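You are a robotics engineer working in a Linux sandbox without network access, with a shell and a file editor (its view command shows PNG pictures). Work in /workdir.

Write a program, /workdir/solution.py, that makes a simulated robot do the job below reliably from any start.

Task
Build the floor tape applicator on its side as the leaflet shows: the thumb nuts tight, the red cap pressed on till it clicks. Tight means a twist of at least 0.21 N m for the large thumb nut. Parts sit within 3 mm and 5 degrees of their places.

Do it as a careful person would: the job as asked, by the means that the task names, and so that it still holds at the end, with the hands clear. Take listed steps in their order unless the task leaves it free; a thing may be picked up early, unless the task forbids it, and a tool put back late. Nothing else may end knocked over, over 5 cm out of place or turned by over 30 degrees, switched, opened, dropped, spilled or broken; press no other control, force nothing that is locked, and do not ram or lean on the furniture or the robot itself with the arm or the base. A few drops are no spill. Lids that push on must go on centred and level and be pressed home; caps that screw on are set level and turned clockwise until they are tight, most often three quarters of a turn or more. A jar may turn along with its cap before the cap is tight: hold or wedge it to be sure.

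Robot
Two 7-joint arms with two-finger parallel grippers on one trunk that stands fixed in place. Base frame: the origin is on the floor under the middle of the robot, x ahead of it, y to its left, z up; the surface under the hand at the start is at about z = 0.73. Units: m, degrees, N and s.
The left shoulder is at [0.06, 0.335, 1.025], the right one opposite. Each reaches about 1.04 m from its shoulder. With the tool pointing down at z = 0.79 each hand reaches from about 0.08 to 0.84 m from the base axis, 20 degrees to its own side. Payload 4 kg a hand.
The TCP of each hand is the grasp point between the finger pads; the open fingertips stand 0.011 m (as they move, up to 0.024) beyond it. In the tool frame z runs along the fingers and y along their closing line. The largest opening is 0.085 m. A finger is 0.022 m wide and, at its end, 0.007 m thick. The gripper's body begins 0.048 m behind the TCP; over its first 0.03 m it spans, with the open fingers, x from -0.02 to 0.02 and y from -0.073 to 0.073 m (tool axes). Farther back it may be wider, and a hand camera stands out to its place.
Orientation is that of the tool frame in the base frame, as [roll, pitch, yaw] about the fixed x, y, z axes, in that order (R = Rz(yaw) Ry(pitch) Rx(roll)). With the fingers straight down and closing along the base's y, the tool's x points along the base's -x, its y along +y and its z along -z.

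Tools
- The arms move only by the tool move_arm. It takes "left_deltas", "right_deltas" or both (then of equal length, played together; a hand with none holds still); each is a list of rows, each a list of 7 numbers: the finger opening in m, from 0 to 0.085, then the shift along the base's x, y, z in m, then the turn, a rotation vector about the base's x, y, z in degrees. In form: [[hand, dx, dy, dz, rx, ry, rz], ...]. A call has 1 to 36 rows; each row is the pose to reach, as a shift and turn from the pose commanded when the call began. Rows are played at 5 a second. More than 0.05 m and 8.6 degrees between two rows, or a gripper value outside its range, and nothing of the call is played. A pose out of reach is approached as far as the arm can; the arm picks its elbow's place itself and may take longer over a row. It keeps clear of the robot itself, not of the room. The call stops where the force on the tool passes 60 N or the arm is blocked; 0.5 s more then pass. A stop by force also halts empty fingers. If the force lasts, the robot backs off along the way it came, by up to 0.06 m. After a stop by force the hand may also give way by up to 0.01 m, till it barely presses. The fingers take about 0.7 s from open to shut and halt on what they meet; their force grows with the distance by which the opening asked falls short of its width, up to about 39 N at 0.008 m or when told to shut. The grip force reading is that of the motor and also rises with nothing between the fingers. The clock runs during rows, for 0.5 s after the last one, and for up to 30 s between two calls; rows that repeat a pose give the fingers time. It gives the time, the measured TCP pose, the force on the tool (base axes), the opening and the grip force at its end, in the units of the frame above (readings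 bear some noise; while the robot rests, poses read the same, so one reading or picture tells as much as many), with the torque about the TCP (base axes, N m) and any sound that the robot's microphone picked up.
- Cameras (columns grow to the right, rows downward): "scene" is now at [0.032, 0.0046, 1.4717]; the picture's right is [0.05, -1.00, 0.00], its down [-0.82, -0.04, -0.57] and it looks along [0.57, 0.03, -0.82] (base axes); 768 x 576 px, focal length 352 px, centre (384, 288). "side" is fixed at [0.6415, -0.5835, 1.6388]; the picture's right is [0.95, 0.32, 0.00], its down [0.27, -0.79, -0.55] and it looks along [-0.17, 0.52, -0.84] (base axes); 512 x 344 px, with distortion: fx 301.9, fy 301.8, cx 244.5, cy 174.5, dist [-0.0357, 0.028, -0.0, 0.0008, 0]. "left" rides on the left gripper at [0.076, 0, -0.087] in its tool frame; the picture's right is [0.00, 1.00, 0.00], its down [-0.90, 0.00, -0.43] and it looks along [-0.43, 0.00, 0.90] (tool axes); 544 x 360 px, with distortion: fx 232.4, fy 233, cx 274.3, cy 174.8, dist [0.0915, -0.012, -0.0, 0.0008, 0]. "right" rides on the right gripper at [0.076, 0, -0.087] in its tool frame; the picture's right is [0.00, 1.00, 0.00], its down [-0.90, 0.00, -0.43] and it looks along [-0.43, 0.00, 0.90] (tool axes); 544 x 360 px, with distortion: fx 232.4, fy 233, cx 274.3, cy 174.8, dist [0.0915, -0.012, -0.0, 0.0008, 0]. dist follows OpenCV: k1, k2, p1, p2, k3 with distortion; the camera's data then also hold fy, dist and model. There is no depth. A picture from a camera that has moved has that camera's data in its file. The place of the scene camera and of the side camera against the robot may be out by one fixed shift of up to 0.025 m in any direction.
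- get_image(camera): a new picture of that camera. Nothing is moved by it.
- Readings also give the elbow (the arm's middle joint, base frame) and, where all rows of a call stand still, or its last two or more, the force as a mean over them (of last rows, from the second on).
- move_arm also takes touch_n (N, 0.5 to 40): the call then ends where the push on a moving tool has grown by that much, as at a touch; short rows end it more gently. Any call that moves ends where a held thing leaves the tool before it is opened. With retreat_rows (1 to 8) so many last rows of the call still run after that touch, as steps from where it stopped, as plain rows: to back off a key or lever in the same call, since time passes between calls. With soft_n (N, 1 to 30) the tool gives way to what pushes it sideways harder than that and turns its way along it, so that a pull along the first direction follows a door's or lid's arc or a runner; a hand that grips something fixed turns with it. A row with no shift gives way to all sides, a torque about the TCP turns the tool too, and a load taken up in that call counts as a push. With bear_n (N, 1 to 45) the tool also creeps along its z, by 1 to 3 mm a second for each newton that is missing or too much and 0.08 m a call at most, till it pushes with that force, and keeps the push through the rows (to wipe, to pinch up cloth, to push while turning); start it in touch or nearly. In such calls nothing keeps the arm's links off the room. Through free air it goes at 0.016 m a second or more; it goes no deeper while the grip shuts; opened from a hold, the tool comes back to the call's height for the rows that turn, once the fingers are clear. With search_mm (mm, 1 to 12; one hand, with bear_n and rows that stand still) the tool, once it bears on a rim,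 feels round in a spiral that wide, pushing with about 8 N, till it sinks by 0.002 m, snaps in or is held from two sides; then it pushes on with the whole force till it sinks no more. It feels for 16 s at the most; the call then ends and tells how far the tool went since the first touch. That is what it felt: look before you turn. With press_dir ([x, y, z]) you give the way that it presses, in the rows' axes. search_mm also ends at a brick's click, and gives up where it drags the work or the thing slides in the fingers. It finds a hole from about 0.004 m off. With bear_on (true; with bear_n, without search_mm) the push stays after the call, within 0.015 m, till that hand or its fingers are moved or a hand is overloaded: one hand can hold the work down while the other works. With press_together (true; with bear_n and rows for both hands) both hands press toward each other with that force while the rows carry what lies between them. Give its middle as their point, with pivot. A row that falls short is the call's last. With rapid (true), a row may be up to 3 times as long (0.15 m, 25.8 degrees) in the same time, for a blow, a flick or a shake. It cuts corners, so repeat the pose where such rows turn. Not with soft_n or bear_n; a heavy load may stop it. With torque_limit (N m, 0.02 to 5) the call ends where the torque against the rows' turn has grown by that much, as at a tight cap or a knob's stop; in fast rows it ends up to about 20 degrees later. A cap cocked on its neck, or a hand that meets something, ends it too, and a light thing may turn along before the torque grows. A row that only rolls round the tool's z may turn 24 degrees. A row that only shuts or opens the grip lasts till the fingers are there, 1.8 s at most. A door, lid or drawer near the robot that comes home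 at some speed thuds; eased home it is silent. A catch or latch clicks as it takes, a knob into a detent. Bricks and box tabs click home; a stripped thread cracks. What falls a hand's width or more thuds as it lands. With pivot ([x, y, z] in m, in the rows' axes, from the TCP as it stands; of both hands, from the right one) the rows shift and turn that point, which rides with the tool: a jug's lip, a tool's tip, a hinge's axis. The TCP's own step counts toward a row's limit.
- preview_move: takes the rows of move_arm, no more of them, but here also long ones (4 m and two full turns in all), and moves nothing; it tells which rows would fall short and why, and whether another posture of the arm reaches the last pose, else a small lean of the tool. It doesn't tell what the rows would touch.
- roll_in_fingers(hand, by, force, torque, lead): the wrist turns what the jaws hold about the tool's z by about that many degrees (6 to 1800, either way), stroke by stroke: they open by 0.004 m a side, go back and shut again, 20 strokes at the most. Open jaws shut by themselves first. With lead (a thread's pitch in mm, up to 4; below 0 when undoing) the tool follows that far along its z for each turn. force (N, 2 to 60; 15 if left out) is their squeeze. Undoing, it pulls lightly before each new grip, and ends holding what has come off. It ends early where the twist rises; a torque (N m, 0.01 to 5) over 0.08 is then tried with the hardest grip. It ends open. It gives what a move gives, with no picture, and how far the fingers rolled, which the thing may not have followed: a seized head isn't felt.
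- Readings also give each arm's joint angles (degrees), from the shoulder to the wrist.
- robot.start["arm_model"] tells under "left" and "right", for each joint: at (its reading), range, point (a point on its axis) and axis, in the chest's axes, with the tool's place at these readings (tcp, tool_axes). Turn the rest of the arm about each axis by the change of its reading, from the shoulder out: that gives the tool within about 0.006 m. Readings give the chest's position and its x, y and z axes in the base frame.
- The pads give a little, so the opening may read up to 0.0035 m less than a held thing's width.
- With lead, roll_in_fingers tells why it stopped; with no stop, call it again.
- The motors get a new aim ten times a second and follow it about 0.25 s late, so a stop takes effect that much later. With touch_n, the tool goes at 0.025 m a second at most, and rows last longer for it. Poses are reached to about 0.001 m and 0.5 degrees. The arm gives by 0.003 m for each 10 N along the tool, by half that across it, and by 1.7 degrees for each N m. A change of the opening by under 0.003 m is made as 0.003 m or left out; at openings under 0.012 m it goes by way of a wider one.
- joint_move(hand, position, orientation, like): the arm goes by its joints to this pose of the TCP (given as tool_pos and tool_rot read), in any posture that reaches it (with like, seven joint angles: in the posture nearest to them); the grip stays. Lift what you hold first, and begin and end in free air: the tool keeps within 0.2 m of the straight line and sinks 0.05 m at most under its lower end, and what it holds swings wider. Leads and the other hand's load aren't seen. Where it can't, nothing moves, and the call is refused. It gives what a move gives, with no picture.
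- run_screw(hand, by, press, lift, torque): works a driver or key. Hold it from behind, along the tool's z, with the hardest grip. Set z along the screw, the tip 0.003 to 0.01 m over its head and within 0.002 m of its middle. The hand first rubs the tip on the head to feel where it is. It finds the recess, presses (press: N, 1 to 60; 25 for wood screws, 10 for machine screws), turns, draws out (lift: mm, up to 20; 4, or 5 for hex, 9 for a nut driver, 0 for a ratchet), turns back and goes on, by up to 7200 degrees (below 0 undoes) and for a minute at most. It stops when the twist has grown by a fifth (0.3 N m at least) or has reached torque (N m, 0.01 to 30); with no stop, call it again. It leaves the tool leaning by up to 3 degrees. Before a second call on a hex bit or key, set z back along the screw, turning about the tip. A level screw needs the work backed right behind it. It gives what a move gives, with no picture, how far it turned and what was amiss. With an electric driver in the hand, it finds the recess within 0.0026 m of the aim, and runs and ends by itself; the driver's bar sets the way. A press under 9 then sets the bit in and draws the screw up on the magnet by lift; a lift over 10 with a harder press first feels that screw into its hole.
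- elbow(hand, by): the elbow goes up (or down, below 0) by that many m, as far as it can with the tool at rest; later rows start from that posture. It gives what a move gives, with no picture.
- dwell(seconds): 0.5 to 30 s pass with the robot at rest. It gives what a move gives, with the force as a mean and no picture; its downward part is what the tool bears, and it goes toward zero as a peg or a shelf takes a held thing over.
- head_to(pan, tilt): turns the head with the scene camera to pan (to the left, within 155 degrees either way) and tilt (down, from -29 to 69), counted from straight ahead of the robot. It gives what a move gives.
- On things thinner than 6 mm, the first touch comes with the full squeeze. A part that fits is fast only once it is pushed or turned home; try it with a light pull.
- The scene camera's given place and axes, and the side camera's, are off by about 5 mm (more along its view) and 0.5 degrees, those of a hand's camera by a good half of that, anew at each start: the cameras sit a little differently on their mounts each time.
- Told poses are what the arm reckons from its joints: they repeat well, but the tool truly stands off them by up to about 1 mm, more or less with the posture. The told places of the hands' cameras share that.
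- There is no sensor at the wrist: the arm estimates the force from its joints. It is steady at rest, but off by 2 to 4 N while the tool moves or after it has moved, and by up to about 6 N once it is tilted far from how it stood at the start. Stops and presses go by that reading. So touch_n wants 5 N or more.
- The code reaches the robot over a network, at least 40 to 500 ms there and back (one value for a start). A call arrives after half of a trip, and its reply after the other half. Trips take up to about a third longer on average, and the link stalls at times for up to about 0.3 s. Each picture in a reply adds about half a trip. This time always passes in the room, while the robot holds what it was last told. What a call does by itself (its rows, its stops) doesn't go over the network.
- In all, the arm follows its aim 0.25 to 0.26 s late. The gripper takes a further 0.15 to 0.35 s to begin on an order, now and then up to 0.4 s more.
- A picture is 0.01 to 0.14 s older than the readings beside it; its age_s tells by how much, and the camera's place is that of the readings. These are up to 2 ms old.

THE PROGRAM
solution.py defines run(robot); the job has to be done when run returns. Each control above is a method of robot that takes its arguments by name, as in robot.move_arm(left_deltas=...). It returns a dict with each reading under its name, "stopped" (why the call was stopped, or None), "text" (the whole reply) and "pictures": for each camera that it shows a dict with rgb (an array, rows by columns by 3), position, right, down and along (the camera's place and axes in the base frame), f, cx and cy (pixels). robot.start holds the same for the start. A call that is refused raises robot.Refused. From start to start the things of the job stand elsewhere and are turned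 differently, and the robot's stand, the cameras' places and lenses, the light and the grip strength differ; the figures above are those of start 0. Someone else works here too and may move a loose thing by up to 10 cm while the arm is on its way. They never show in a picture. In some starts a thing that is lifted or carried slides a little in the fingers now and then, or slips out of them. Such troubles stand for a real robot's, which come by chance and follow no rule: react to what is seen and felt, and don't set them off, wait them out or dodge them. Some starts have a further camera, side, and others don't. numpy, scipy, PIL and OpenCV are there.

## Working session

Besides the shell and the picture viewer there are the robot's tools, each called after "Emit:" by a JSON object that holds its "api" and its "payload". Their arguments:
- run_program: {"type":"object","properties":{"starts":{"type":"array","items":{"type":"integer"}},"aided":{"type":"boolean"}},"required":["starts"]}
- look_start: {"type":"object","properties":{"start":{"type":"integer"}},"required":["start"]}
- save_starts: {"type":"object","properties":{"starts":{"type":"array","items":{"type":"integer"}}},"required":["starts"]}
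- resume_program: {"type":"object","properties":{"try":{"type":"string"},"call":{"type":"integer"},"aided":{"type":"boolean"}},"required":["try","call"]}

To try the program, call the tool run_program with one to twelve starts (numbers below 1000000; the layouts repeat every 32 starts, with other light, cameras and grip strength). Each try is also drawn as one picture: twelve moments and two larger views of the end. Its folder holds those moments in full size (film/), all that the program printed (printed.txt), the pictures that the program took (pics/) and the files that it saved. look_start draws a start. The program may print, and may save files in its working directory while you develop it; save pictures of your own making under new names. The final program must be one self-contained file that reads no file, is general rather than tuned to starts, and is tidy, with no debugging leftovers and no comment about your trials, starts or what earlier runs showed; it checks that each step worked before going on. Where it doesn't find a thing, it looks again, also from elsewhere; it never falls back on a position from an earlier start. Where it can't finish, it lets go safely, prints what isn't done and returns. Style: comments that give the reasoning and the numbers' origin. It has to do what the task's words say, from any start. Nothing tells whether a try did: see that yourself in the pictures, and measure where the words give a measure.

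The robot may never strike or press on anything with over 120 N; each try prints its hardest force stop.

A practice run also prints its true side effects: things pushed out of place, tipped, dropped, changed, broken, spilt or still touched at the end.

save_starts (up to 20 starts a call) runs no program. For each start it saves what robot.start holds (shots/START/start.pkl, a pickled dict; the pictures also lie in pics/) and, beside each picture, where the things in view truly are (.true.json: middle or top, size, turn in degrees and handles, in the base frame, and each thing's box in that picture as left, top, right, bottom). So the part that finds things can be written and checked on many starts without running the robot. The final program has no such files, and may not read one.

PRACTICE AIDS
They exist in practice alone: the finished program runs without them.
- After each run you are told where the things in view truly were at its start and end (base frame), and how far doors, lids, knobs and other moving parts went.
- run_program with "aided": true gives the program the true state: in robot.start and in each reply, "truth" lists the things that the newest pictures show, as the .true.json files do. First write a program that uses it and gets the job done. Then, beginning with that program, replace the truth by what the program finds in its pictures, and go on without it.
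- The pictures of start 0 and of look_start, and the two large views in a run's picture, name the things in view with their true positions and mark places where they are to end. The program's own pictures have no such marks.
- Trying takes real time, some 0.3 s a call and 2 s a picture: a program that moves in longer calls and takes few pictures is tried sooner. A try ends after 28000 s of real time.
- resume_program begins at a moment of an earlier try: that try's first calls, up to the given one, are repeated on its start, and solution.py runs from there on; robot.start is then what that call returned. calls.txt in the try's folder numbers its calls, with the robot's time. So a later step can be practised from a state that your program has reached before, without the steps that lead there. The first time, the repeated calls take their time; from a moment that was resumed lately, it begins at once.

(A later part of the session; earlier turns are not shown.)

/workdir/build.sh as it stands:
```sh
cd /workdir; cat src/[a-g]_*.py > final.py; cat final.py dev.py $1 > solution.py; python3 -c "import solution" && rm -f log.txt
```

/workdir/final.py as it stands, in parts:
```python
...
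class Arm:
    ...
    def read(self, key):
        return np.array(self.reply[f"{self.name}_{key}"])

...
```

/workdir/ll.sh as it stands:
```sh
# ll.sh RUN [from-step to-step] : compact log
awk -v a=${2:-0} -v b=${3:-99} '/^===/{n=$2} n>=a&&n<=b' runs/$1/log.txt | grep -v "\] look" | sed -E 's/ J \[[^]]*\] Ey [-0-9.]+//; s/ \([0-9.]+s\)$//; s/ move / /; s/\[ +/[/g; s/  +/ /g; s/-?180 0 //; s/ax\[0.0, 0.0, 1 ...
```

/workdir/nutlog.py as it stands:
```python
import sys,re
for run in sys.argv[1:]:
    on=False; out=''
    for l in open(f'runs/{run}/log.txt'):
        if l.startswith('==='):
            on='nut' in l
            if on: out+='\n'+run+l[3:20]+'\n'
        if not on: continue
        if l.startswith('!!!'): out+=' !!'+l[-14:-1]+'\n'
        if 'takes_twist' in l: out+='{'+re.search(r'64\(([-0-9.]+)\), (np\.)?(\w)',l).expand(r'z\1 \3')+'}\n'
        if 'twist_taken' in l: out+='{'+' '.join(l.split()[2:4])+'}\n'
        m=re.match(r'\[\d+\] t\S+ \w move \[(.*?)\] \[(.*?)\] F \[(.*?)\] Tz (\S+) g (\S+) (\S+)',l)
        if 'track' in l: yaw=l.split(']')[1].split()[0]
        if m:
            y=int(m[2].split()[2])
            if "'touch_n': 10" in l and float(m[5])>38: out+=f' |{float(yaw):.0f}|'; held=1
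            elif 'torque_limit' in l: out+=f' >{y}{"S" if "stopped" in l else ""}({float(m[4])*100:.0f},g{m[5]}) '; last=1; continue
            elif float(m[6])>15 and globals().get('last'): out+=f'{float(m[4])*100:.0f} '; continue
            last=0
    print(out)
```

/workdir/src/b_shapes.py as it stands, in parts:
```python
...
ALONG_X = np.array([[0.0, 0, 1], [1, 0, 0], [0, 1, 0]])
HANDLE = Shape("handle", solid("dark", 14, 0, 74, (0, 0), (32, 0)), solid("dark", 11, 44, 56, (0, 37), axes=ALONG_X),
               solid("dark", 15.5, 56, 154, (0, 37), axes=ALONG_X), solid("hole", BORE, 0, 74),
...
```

```bash
cd /workdir && sed -i 's/solid("dark", 14, 0, 74/solid("dark", 13.9, 0, 74/' src/b_shapes.py; ./build.sh; awk 'length>120' final.py; python3 -c "exec(open('final.py').read())"; rm -rf src_035; cp -r src src_035; sed -n '/def tighten/,/def press_cap/p' src/g_job.py
```

```text
    def tighten(self, step):
        """Turns the nut clockwise in strokes of 260 degrees, the most that the last joint allows, till it is tight."""
        bench, arm, width = self.bench, self.handiest_arm(self.over_stud(step, 160)), 0.029
        # The fingertips stay 3 mm over the nut's seat, so that the pads hold it over all of its way down.
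        height = step.seat + 3 + fingertip(width) / MM
        start = arm.middle_yaw(self.over_stud(step, height)) + 130
        self.travel(arm, self.over_stud(step, height), tool_axes(start), width + 0.012)
        idle, taken = [], [0.0]  # the twist as read with open fingers, which is its bias, and as taken by the nut
        to_go = FREE_TRAVEL[NUT] / LEAD * 360
        for _ in range(16):
            idle.append(arm.read("wrist_torque")[2])
            # A grip beside the nut's axis drags the rig, so the rig is measured before each stroke.
            bench.track([arm.look()])
            p = self.over_stud(step, height)
            if length((p - arm.p)[:2]) > 0.005:
                self.travel(arm, p, tool_axes(start))
                continue
            if arm.go(p, step=0.004, touch_n=10):
                raise Trouble("a finger met something beside the nut")
            idle.append(arm.read("wrist_torque")[2])
            if not width - 0.005 < arm.grip(0.0) < width + 0.003:
                raise Trouble(f"the nut on {step.stud} isn't between the fingers")
            done = False
            while arm.yaw > start - 245 and not done:
                yaws = np.arange(arm.yaw, start - 261, -10)
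                if arm.send([(p - (start - yaw) / 360 * LEAD * UP, tool_axes(yaw)) for yaw in yaws], torque_limit=0.24):
                    if arm.yaw < start - 200:
                        break  # too near the joint's stop to go on in steps
                    twist = self.twist_taken(np.mean(idle))
                    if twist > SURELY_TIGHT or start - arm.yaw > to_go:  # less counts only at the thread's end
                        taken.append(twist)
                    done = max(taken) > TIGHT or np.count_nonzero(taken) == 3  # by then the grip has given its all
            arm.grip(width + 0.012)
            if done:
                if max(taken) < TIGHT:
                    print(f"The nut on {step.stud} may not be tight: the fingers slip on it at {max(taken):.2f} N m.")
                return
            to_go -= start - arm.yaw
            idle.append(arm.read("wrist_torque")[2])
            arm.send([(p, tool_axes(yaw)) for yaw in np.linspace(arm.yaw, start, 16)])
        raise Trouble(f"the nut on {step.stud} doesn't get tight")

    def press_cap(self, step):
```

Emit:
{"api": "run_program", "payload": {"starts": [21,22,23,24,25,26]}}

```text
start 21: the program ran to its end; ended at 1173 s after 666 calls; force stops 0; side effects: none; picture: runs/035_start21/film.png
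truly, at the start (base frame, m): applicator wheel middle [0.653, 0.32, 0.748], turned -90.0 degrees; applicator wheel middle [0.679, 0.199, 0.748], turned 36.0 degrees; axle spacer middle [0.67, 0.081, 0.761], turned 133.0 degrees; pressure roller middle [0.473, -0.285, 0.777], turned -90.0 degrees; guide roller middle [0.451, -0.222, 0.777], turned -1.0 degrees; spool disc middle [0.578, -0.33, 0.75], turned -90.0 degrees; blue court tape roll middle [0.396, -0.393, 0.765], turned 163.0 degrees; spool hub middle [0.578, -0.455, 0.765], turned -90.0 degrees; applicator handle middle [0.56, 0.296, 0.778], turned -88.0 degrees; side frame middle [0.446, 0.245, 0.752], turned -90.0 degrees; steel washer middle [0.668, -0.095, 0.749], turned -90.0 degrees; steel washer middle [0.668, -0.15, 0.749], turned -90.0 degrees; steel washer middle [0.668, -0.205, 0.749], turned -90.0 degrees; large thumb nut middle [0.606, -0.249, 0.747], turned 161.0 degrees; large thumb nut middle [0.668, -0.338, 0.747], turned -90.0 degrees; large thumb nut middle [0.69, -0.413, 0.747], turned -123.0 degrees
truly, at the end (base frame, m): applicator wheel middle [0.438, 0.001, 0.818], turned -91.0 degrees; applicator wheel middle [0.438, 0.001, 0.76], turned 53.0 degrees; axle spacer middle [0.437, 0.001, 0.789], turned 147.0 degrees; pressure roller middle [0.431, -0.179, 0.789], turned -106.0 degrees; guide roller middle [0.434, -0.104, 0.789], turned -76.0 degrees; spool disc middle [0.531, -0.095, 0.762], turned -61.0 degrees; blue court tape roll middle [0.531, -0.094, 0.781], turned -169.0 degrees; spool hub middle [0.531, -0.095, 0.801], turned -61.0 degrees; applicator handle middle [0.589, 0.059, 0.789], turned 44.0 degrees; side frame middle [0.484, -0.085, 0.83], turned -91.0 degrees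; steel washer middle [0.538, 0.01, 0.835], turned 169.0 degrees; steel washer middle [0.431, -0.178, 0.835], turned -39.0 degrees; steel washer middle [0.438, 0.001, 0.835], turned 149.0 degrees; large thumb nut middle [0.437, 0.001, 0.844], turned 42.0 degrees; large thumb nut middle [0.431, -0.179, 0.844], turned -91.0 degrees; large thumb nut middle [0.538, 0.01, 0.843], turned 100.0 degrees
The applicator is built.

start 22: the program ran to its end; ended at 1454 s after 731 calls; force stops 0; side effects: none; picture: runs/035_start22/film.png
truly, at the start (base frame, m): applicator wheel middle [0.603, 0.37, 0.748], turned -90.0 degrees; applicator wheel middle [0.588, 0.268, 0.748], turned -105.0 degrees; axle spacer middle [0.62, 0.155, 0.761], turned 92.0 degrees; pressure roller middle [0.435, -0.261, 0.777], turned -121.0 degrees; guide roller middle [0.486, -0.185, 0.777], turned -130.0 degrees; spool disc middle [0.528, -0.28, 0.75], turned -90.0 degrees; blue court tape roll middle [0.336, -0.392, 0.765], turned 23.0 degrees; spool hub middle [0.528, -0.405, 0.765], turned -90.0 degrees; applicator handle middle [0.523, 0.314, 0.777], turned -90.0 degrees; side frame middle [0.396, 0.295, 0.752], turned -90.0 degrees; steel washer middle [0.618, -0.045, 0.749], turned -90.0 degrees; steel washer middle [0.618, -0.1, 0.749], turned -90.0 degrees; steel washer middle [0.618, -0.155, 0.749], turned -90.0 degrees; large thumb nut middle [0.584, 0.062, 0.747], turned 27.0 degrees; large thumb nut middle [0.618, -0.288, 0.747], turned -90.0 degrees; large thumb nut middle [0.625, -0.332, 0.747], turned -180.0 degrees
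truly, at the end (base frame, m): applicator wheel middle [0.401, 0.059, 0.818], turned -103.0 degrees; applicator wheel middle [0.402, 0.059, 0.76], turned -126.0 degrees; axle spacer middle [0.402, 0.059, 0.789], turned 99.0 degrees; pressure roller middle [0.376, -0.119, 0.789], turned -142.0 degrees; guide roller middle [0.387, -0.044, 0.789], turned 149.0 degrees; spool disc middle [0.484, -0.046, 0.762], turned -93.0 degrees; blue court tape roll middle [0.485, -0.046, 0.781], turned 63.0 degrees; spool hub middle [0.484, -0.046, 0.801], turned -66.0 degrees; applicator handle middle [0.558, 0.101, 0.789], turned 38.0 degrees; side frame middle [0.439, -0.03, 0.83], turned -97.0 degrees; steel washer middle [0.402, 0.059, 0.835], turned -81.0 degrees; steel washer middle [0.502, 0.057, 0.835], turned 136.0 degrees; steel washer middle [0.376, -0.118, 0.835], turned -112.0 degrees; large thumb nut middle [0.502, 0.057, 0.843], turned -42.0 degrees; large thumb nut middle [0.402, 0.06, 0.844], turned 144.0 degrees; large thumb nut middle [0.376, -0.118, 0.844], turned -176.0 degrees
The applicator is built.

start 23: the program ran to its end; ended at 1393 s after 746 calls; force stops 0; side effects: none; picture: runs/035_start23/film.png
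truly, at the start (base frame, m): applicator wheel middle [0.753, 0.37, 0.748], turned -90.0 degrees; applicator wheel middle [0.828, 0.27, 0.738], turned -84.0 degrees; axle spacer middle [0.728, -0.022, 0.761], turned -127.0 degrees; pressure roller middle [0.575, -0.205, 0.777], turned -23.0 degrees; guide roller middle [0.49, -0.21, 0.777], turned -23.0 degrees; spool disc middle [0.688, -0.246, 0.75], turned 137.0 degrees; blue court tape roll middle [0.486, -0.345, 0.765], turned 172.0 degrees; spool hub middle [0.678, -0.405, 0.765], turned -90.0 degrees; applicator handle middle [0.665, 0.419, 0.771], turned 74.0 degrees; side frame middle [0.546, 0.295, 0.752], turned -90.0 degrees; steel washer middle [0.768, -0.045, 0.749], turned -90.0 degrees; steel washer middle [0.768, -0.1, 0.749], turned -90.0 degrees; steel washer middle [0.768, -0.155, 0.749], turned -90.0 degrees; large thumb nut middle [0.745, 0.055, 0.747], turned -24.0 degrees; large thumb nut middle [0.787, -0.272, 0.747], turned 4.0 degrees; large thumb nut middle [0.768, -0.351, 0.747], turned -90.0 degrees
truly, at the end (base frame, m): applicator wheel middle [0.546, 0.057, 0.76], turned -154.0 degrees; applicator wheel middle [0.546, 0.057, 0.818], turned -134.0 degrees; axle spacer middle [0.546, 0.058, 0.789], turned -179.0 degrees; pressure roller middle [0.527, -0.122, 0.789], turned -43.0 degrees; guide roller middle [0.535, -0.047, 0.789], turned -72.0 degrees; spool disc middle [0.633, -0.045, 0.762], turned 154.0 degrees; blue court tape roll middle [0.633, -0.046, 0.781], turned 103.0 degrees; spool hub middle [0.632, -0.046, 0.801], turned 87.0 degrees; applicator handle middle [0.701, 0.105, 0.789], turned 41.0 degrees; side frame middle [0.587, -0.031, 0.83], turned -95.0 degrees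; steel washer middle [0.646, 0.059, 0.835], turned -116.0 degrees; steel washer middle [0.528, -0.122, 0.835], turned -73.0 degrees; steel washer middle [0.546, 0.057, 0.835], turned -148.0 degrees; large thumb nut middle [0.647, 0.059, 0.843], turned -121.0 degrees; large thumb nut middle [0.527, -0.122, 0.844], turned 26.0 degrees; large thumb nut middle [0.546, 0.057, 0.844], turned -169.0 degrees
guide roller on G: there was no room to grip the guide roller
wheel on A: the left arm was stopped: stopped in row 5 (left hand): the held thing left the tool; the commanded pose is now the measured one
The applicator is built.

start 24: the program ran to its end; ended at 1307 s after 659 calls; force stops 0; side effects: none; picture: runs/035_start24/film.png
truly, at the start (base frame, m): applicator wheel middle [0.603, 0.32, 0.748], turned -90.0 degrees; applicator wheel middle [0.614, 0.209, 0.748], turned -33.0 degrees; axle spacer middle [0.642, 0.142, 0.761], turned 35.0 degrees; pressure roller middle [0.397, -0.271, 0.777], turned 113.0 degrees; guide roller middle [0.407, -0.34, 0.777], turned 145.0 degrees; spool disc middle [0.512, -0.315, 0.75], turned -2.0 degrees; blue court tape roll middle [0.349, -0.519, 0.765], turned 128.0 degrees; spool hub middle [0.528, -0.455, 0.765], turned -90.0 degrees; applicator handle middle [0.523, 0.264, 0.777], turned -90.0 degrees; side frame middle [0.396, 0.245, 0.752], turned -90.0 degrees; steel washer middle [0.618, -0.095, 0.749], turned -90.0 degrees; steel washer middle [0.618, -0.15, 0.749], turned -90.0 degrees; steel washer middle [0.618, -0.205, 0.749], turned -90.0 degrees; large thumb nut middle [0.637, -0.28, 0.747], turned 99.0 degrees; large thumb nut middle [0.655, -0.343, 0.744], turned 54.0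 degrees; large thumb nut middle [0.638, -0.415, 0.747], turned 6.0 degrees
truly, at the end (base frame, m): applicator wheel middle [0.388, 0.0, 0.818], turned -140.0 degrees; applicator wheel middle [0.388, 0.0, 0.76], turned -19.0 degrees; axle spacer middle [0.388, 0.0, 0.789], turned -2.0 degrees; pressure roller middle [0.385, -0.18, 0.789], turned 98.0 degrees; guide roller middle [0.387, -0.105, 0.789], turned 85.0 degrees; spool disc middle [0.483, -0.095, 0.762], turned 98.0 degrees; blue court tape roll middle [0.484, -0.094, 0.781], turned 173.0 degrees; spool hub middle [0.484, -0.094, 0.801], turned -69.0 degrees; applicator handle middle [0.538, 0.061, 0.789], turned 46.0 degrees; side frame middle [0.436, -0.084, 0.83], turned -90.0 degrees; steel washer middle [0.488, 0.011, 0.835], turned 174.0 degrees; steel washer middle [0.384, -0.18, 0.835], turned -37.0 degrees; steel washer middle [0.388, 0.0, 0.835], turned 150.0 degrees; large thumb nut middle [0.388, 0.0, 0.844], turned -18.0 degrees; large thumb nut middle [0.488, 0.01, 0.843], turned -33.0 degrees; large thumb nut middle [0.385, -0.18, 0.844], turned 5.0 degrees
wheel on A: the wheel isn't where it was
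The applicator is built.

start 25: the program ran to its end; ended at 1373 s after 745 calls; force stops 0; side effects: none; picture: runs/035_start25/film.png
truly, at the start (base frame, m): applicator wheel middle [0.703, 0.42, 0.748], turned -90.0 degrees; applicator wheel middle [0.743, 0.321, 0.748], turned 176.0 degrees; axle spacer middle [0.703, 0.04, 0.761], turned 5.0 degrees; pressure roller middle [0.522, -0.147, 0.777], turned 65.0 degrees; guide roller middle [0.527, -0.406, 0.777], turned -17.0 degrees; spool disc middle [0.616, -0.195, 0.75], turned -93.0 degrees; blue court tape roll middle [0.476, -0.298, 0.765], turned -108.0 degrees; spool hub middle [0.628, -0.355, 0.765], turned -90.0 degrees; applicator handle middle [0.623, 0.364, 0.777], turned -90.0 degrees; side frame middle [0.496, 0.345, 0.752], turned -90.0 degrees; steel washer middle [0.718, 0.005, 0.749], turned -90.0 degrees; steel washer middle [0.718, -0.05, 0.749], turned -90.0 degrees; steel washer middle [0.718, -0.105, 0.749], turned -90.0 degrees; large thumb nut middle [0.718, -0.175, 0.747], turned -90.0 degrees; large thumb nut middle [0.706, -0.232, 0.747], turned 170.0 degrees; large thumb nut middle [0.756, -0.287, 0.744], turned -103.0 degrees
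truly, at the end (base frame, m): applicator wheel middle [0.494, 0.107, 0.76], turned -95.0 degrees; applicator wheel middle [0.494, 0.106, 0.818], turned -173.0 degrees; axle spacer middle [0.494, 0.107, 0.789], turned 1.0 degrees; pressure roller middle [0.479, -0.073, 0.789], turned 46.0 degrees; guide roller middle [0.485, 0.002, 0.789], turned -81.0 degrees; spool disc middle [0.582, 0.006, 0.762], turned -68.0 degrees; blue court tape roll middle [0.583, 0.007, 0.781], turned -157.0 degrees; spool hub middle [0.582, 0.007, 0.801], turned 139.0 degrees; applicator handle middle [0.647, 0.158, 0.789], turned 42.0 degrees; side frame middle [0.537, 0.019, 0.83], turned -93.0 degrees; steel washer middle [0.494, 0.106, 0.835], turned -100.0 degrees; steel washer middle [0.594, 0.11, 0.835], turned -145.0 degrees; steel washer middle [0.479, -0.073, 0.835], turned -85.0 degrees; large thumb nut middle [0.478, -0.073, 0.844], turned -79.0 degrees; large thumb nut middle [0.493, 0.107, 0.844], turned 145.0 degrees; large thumb nut middle [0.594, 0.111, 0.843], turned -20.0 degrees
spool hub on S: the right arm was stopped: stopped in row 6 (right hand): the held thing left the tool; the commanded pose is now the measured one
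thumb nut on A: the right arm was stopped: stopped in row 6 (right hand): the held thing left the tool; the commanded pose is now the measured one
thumb nut on A: the right arm was stopped: stopped in row 7 (right hand): the held thing left the tool; the commanded pose is now the measured one
The applicator is built.

start 26: the program ran to its end; ended at 1245 s after 706 calls; force stops 0; side effects: none; picture: runs/035_start26/film.png
truly, at the start (base frame, m): applicator wheel middle [0.637, 0.432, 0.748], turned -56.0 degrees; applicator wheel middle [0.667, 0.29, 0.744], turned 126.0 degrees; axle spacer middle [0.633, 0.145, 0.761], turned -10.0 degrees; pressure roller middle [0.406, -0.162, 0.777], turned 89.0 degrees; guide roller middle [0.492, -0.139, 0.777], turned -107.0 degrees; spool disc middle [0.528, -0.23, 0.75], turned -90.0 degrees; blue court tape roll middle [0.381, -0.372, 0.765], turned 27.0 degrees; spool hub middle [0.528, -0.355, 0.765], turned -90.0 degrees; applicator handle middle [0.516, 0.405, 0.778], turned -78.0 degrees; side frame middle [0.396, 0.345, 0.752], turned -90.0 degrees; steel washer middle [0.618, 0.005, 0.749], turned -90.0 degrees; steel washer middle [0.618, -0.05, 0.749], turned -90.0 degrees; steel washer middle [0.618, -0.105, 0.749], turned -90.0 degrees; large thumb nut middle [0.685, -0.358, 0.737], turned 137.0 degrees; large thumb nut middle [0.614, -0.248, 0.747], turned 161.0 degrees; large thumb nut middle [0.618, -0.301, 0.747], turned -90.0 degrees
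truly, at the end (base frame, m): applicator wheel middle [0.385, 0.099, 0.76], turned -39.0 degrees; applicator wheel middle [0.385, 0.098, 0.818], turned 29.0 degrees; axle spacer middle [0.385, 0.098, 0.789], turned 5.0 degrees; pressure roller middle [0.384, -0.082, 0.789], turned 74.0 degrees; guide roller middle [0.384, -0.007, 0.789], turned 178.0 degrees; spool disc middle [0.481, 0.005, 0.762], turned 46.0 degrees; blue court tape roll middle [0.482, 0.005, 0.781], turned 60.0 degrees; spool hub middle [0.481, 0.005, 0.801], turned -59.0 degrees; applicator handle middle [0.534, 0.161, 0.789], turned 46.0 degrees; side frame middle [0.435, 0.014, 0.83], turned -89.0 degrees; steel washer middle [0.385, 0.098, 0.835], turned -74.0 degrees; steel washer middle [0.485, 0.109, 0.835], turned 137.0 degrees; steel washer middle [0.384, -0.082, 0.835], turned -104.0 degrees; large thumb nut middle [0.485, 0.11, 0.843], turned -15.0 degrees; large thumb nut middle [0.384, -0.082, 0.844], turned -29.0 degrees; large thumb nut middle [0.385, 0.098, 0.844], turned 136.0 degrees
thumb nut on P: the right arm was stopped: stopped in row 11 (right hand): the held thing left the tool; the commanded pose is now the measured one
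The applicator is built.
```

```bash
cd /workdir; python3 nutlog.py 035_start2{1,2,3,4,5,6} | sed 's/|-[0-9]*| >-[0-9]*([-0-9]*,g[0-9.]*)/./g' | grep -v "=0.00}$" | cut -c1-200; for r in runs/035_*; do echo $r; ./ll.sh ${r#runs/} 13 13 | grep -E "heard|look_at_seat" | cut -c1-190; done; grep -h -o "heard[^']*" runs/035_*/log.txt | sort | uniq -c
```

```text
035_start21 14 thumb nut A c
 .  .  .  .  .  .  .  .  |-90| >99S(-39,g28.8) 11 8 8 1 26 13 28 14 13 13 13 0 -6 26 33 31 18 {z-0.08 =0.35}

035_start21 15 thumb nut P c
 .  .  .  .  .  .  .  .  |-90| >76S(-36,g28.8) 18 31 19 13 15 13 5 -11 -7 -3 21 29 39 27 {z-0.11 =0.40}

035_start21 16 thumb nut H c
 .  .  .  .  .  .  .  .  .  |-90| >145S(-15,g29.2) 22 14 23 4 0 9 -1 -1 -2 13 34 20 21 13 0 19 2 -22 -13 19 21 28 20 13 2 7 6 {z-0.09 =0.33}
 !!tor is built.


035_start22 14 thumb nut A c
 >-80(0,g29.3)  .  .  .  .  .  .  |-90| >119S(-6,g29.6) 10 14 16 19 24 29 29 38 29 {z-0.03 =0.34}

035_start22 15 thumb nut P c
 >-96(21,g29.6)  .  .  .  .  |-89| >87S(-7,g29.9) 37 15 35 22 17 13 12 16 34 29 50 30 {z0.02 =0.33}

035_start22 16 thumb nut H c
 >-138S(-49,g29.3)  |-95| >-54S(-51,g29.3) 22 38 30 31 {z-0.03 =0.34}
 !!tor is built.


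035_start23 14 thumb nut A c
 .  .  .  .  .  .  .  .  |-91| >96S(-9,g28.7) 43 40 41 52 {z0.03 =0.41}

035_start23 15 thumb nut P c
 .  .  .  .  .  .  .  .  |-91| >78S(-17,g29.0) 29 41 39 39 {z-0.01 =0.38}

035_start23 16 thumb nut H c
 >-148(15,g30.1)  .  .  .  .  .  .  |-94| >6S(-2,g28.7) 31 10 38 35 40 36 54 27 35 16 23 37 21 15 7 14 45 30 27 31 27 25 22 16 20 12 21 {z0.11 =0.28}
 >-155(22,g30.1)  |-94| >104S(0,g28.7) 48 29 21 17 22 23 18 31 5 34 27 45 16 34 38 18 26 27 3 47 32 40 37 41 22 17 18 {z0.10 =0.30}
 !!tor is built.


035_start24 14 thumb nut A c
 .  .  .  .  .  .  .  .  |-90| >94S(-26,g28.9) 27 17 32 50 29 36 {z0.01 =0.36}

035_start24 15 thumb nut P c
 >-102S(-1,g29.6)  .  .  |-89| >83S(-21,g30.0) 35 32 28 27 33 12 16 14 27 21 30 50 47 {z0.04 =0.33}

035_start24 16 thumb nut H c
 .  .  .  .  .  .  .  .  |-89| >85S(-20,g29.3) 10 31 31 43 19 40 {z-0.00 =0.33}
 !!tor is built.


035_start25 14 thumb nut A c
 !! measured one
 !! measured one
 >-86(0,g29.5)  |-90| >53S(-22,g28.8) 22 30 7 29 37 36 19 {z-0.03 =0.34}

035_start25 15 thumb nut P c
 .  .  .  .  .  .  .  .  |-91| >89S(-8,g29.5) 19 23 32 30 14 12 16 17 -1 13 33 31 14 27 25 14 9 6 1 20 42 46 26 {z-0.05 =0.38}

035_start25 16 thumb nut H c
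 >-144(17,g29.5)  .  .  .  |-93| >-6S(-7,g29.3) 30 30 18 21 21 27 20 24 -6 33 38 37 29 38 23 14 16 25 9 38 43 39 33 {z0.05 =0.34}
 !!tor is built.


035_start26 14 thumb nut A c
 >-77(9,g28.8)  .  .  .  .  .  .  .  |-90| >114S(-18,g30.0) 27 30 15 25 31 34 41 49 69 {z0.11 =0.38}

035_start26 15 thumb nut P c
 !! measured one
 >-93S(-6,g30.0)  .  .  .  .  .  |-90| >108S(4,g30.0) 31 29 28 29 37 21 34 16 36 43 50 38 58 {z0.09 =0.38}

035_start26 16 thumb nut H c
 >-85(10,g29.6)  .  .  .  .  .  .  .  |-89| >89S(-11,g29.6) 38 40 34 45 36 26 29 22 43 50 60 {z0.10 =0.34}
 !!tor is built.

runs/035_start21
 # look_at_seat (True, array([0.4, 0.1, 0.3]), '')
[356] t559.1 r [535.4 -95. 875.6] [86] F [-5. -2.9 27. ] Tz 0.03 g 0.0 16.9 {'bear_n': 28, 'press_dir': [0, 0, -1]} ['heard: snap']
 # look_at_seat (True, array([0., -0., 0.]), '')
runs/035_start22
 # look_at_seat (True, array([0.4, 0.3, 0.3]), '')
[355] t664.7 r [484. -45.7 875.2] [94] F [-6. -4.2 28.6] Tz 0.31 g 0.0 15.2 {'bear_n': 28, 'press_dir': [0, 0, -1]} ['heard: snap']
 # look_at_seat (True, array([0.3, -0.1, 0.2]), '')
runs/035_start23
 # look_at_seat (True, array([0.1, 0. , 1.7]), '')
[418] t731.3 r [636. -45.1 875.3] [179 0 86] F [-6.9 -8.2 28.4] Tz 0.0 g 0.0 11.4 {'bear_n': 28, 'press_dir': [0, 0, -1]} ['heard: snap']
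 # look_at_seat (True, array([0.1, -0.2, -0. ]), '')
runs/035_start24
 # look_at_seat (True, array([0.8, 0.6, 0.5]), '')
[372] t674.8 r [482.8 -94.1 875.1] [90] F [-6.8 -5.1 28.7] Tz 0.1 g 0.0 20.0 {'bear_n': 28, 'press_dir': [0, 0, -1]} ['heard: snap']
 # look_at_seat (True, array([0.8, 0.1, 0.3]), '')
runs/035_start25
 # look_at_seat (True, array([0.8, 0.2, 0.4]), '')
[377] t627.7 r [586.4 5.7 875.6] [93] F [-6.2 -6.4 28. ] Tz -0.12 g 0.0 14.4 {'bear_n': 28, 'press_dir': [0, 0, -1]} ['heard: snap']
 # look_at_seat (True, array([0.6, -0.4, 0.2]), '')
runs/035_start26
 # look_at_seat (True, array([0.8, 0.3, 0.5]), '')
[360] t577.0 r [484.5 6.3 876. ] [98] F [-4.6 -4.9 28.1] Tz 0.16 g 0.0 17.1 {'bear_n': 28, 'press_dir': [0, 0, -1]} ['heard: snap']
 # look_at_seat (True, array([0.9, -0.5, 0.4]), '')
      6 heard: snap
      1 heard: thud
```

View /workdir/runs/035_start25/film.png

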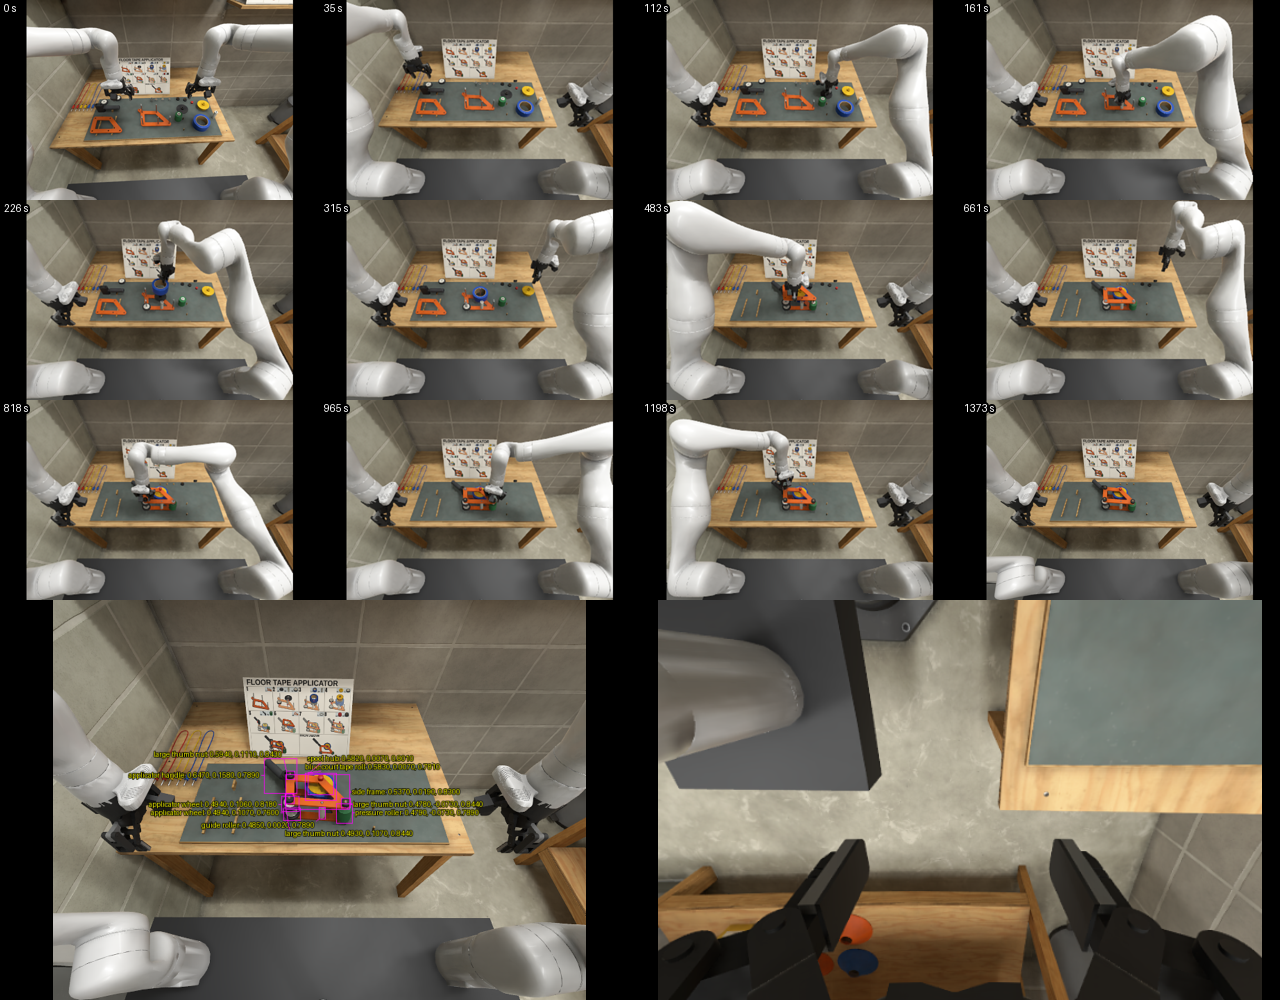

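```bash
cd /workdir && ./build.sh && cp final.py solution.py && wc solution.py && python3 nutlog.py 035_start22 | head -80
```

```text
  2099  15148 116803 solution.py

035_start22 14 thumb nut A c
 |-90| >-81(22,g29.9)  |-90| >127S(3,g29.3) -1 -5 -8 -7 -5 -12 1 19 20 {z0.01 =0.00}
 >-80(0,g29.3)  |-90| >-81(-11,g29.6)  |-90| >-81(2,g29.9)  |-90| >-81(4,g29.3)  |-90| >-81(10,g29.6)  |-90| >-81(-7,g29.9)  |-90| >-81(-4,g29.3)  |-90| >119S(-6,g29.6) 10 14 16 19 24 29 29 38 29 {z-0.03 =0.34}

035_start22 15 thumb nut P c
 |-91| >100S(24,g29.9) 28 28 13 22 29 10 10 -3 4 {z0.14 =0.00}
 >-97(9,g29.9)  |-90| >80S(8,g29.6) 15 13 19 17 18 3 15 4 -8 {z0.08 =0.00}
 >-97(-10,g29.3)  |-90| >119S(18,g29.6) 13 9 13 8 6 19 12 18 24 4 -1 6 -7 5 {z0.00 =0.00}
 >56S(6,g29.6) 0 -8 -6 2 7 10 13 11 1 {z0.00 =0.00}
 >-90(18,g29.6)  |-90| >141S(5,g29.6) 3 -4 -3 7 -5 -2 17 12 6 {z-0.01 =0.00}
 >-96(21,g29.6)  |-90| >-98(-17,g29.6)  |-89| >-98(9,g29.9)  |-89| >-98(13,g29.3)  |-89| >-98(6,g29.6)  |-89| >87S(-7,g29.9) 37 15 35 22 17 13 12 16 34 29 50 30 {z0.02 =0.33}

035_start22 16 thumb nut H c
 |-89| >93S(-1,g29.6) 8 8 1 0 -1 -1 3 -1 3 {z0.05 =0.00}
 >40S(-8,g29.6) -5 -3 1 4 5 -9 -7 5 3 {z0.05 =0.00}
 >-113S(-11,g29.6)  |-90| >-162(4,g29.6)  |-91| >-162(6,g29.3)  |-91| >-162(-1,g29.6)  |-92| >-162(12,g29.3)  |-92| >-162(-8,g29.9)  |-93| >-162(-4,g29.6)  |-94| >-162(8,g29.3)  |-95| >76S(-7,g29.9) -12 -9 -5 -8 -5 4 5 -2 -4 {z-0.03 =0.00}
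 >-138S(-49,g29.3)  |-95| >-54S(-51,g29.3) 22 38 30 31 {z-0.03 =0.34}
 !!tor is built.
```

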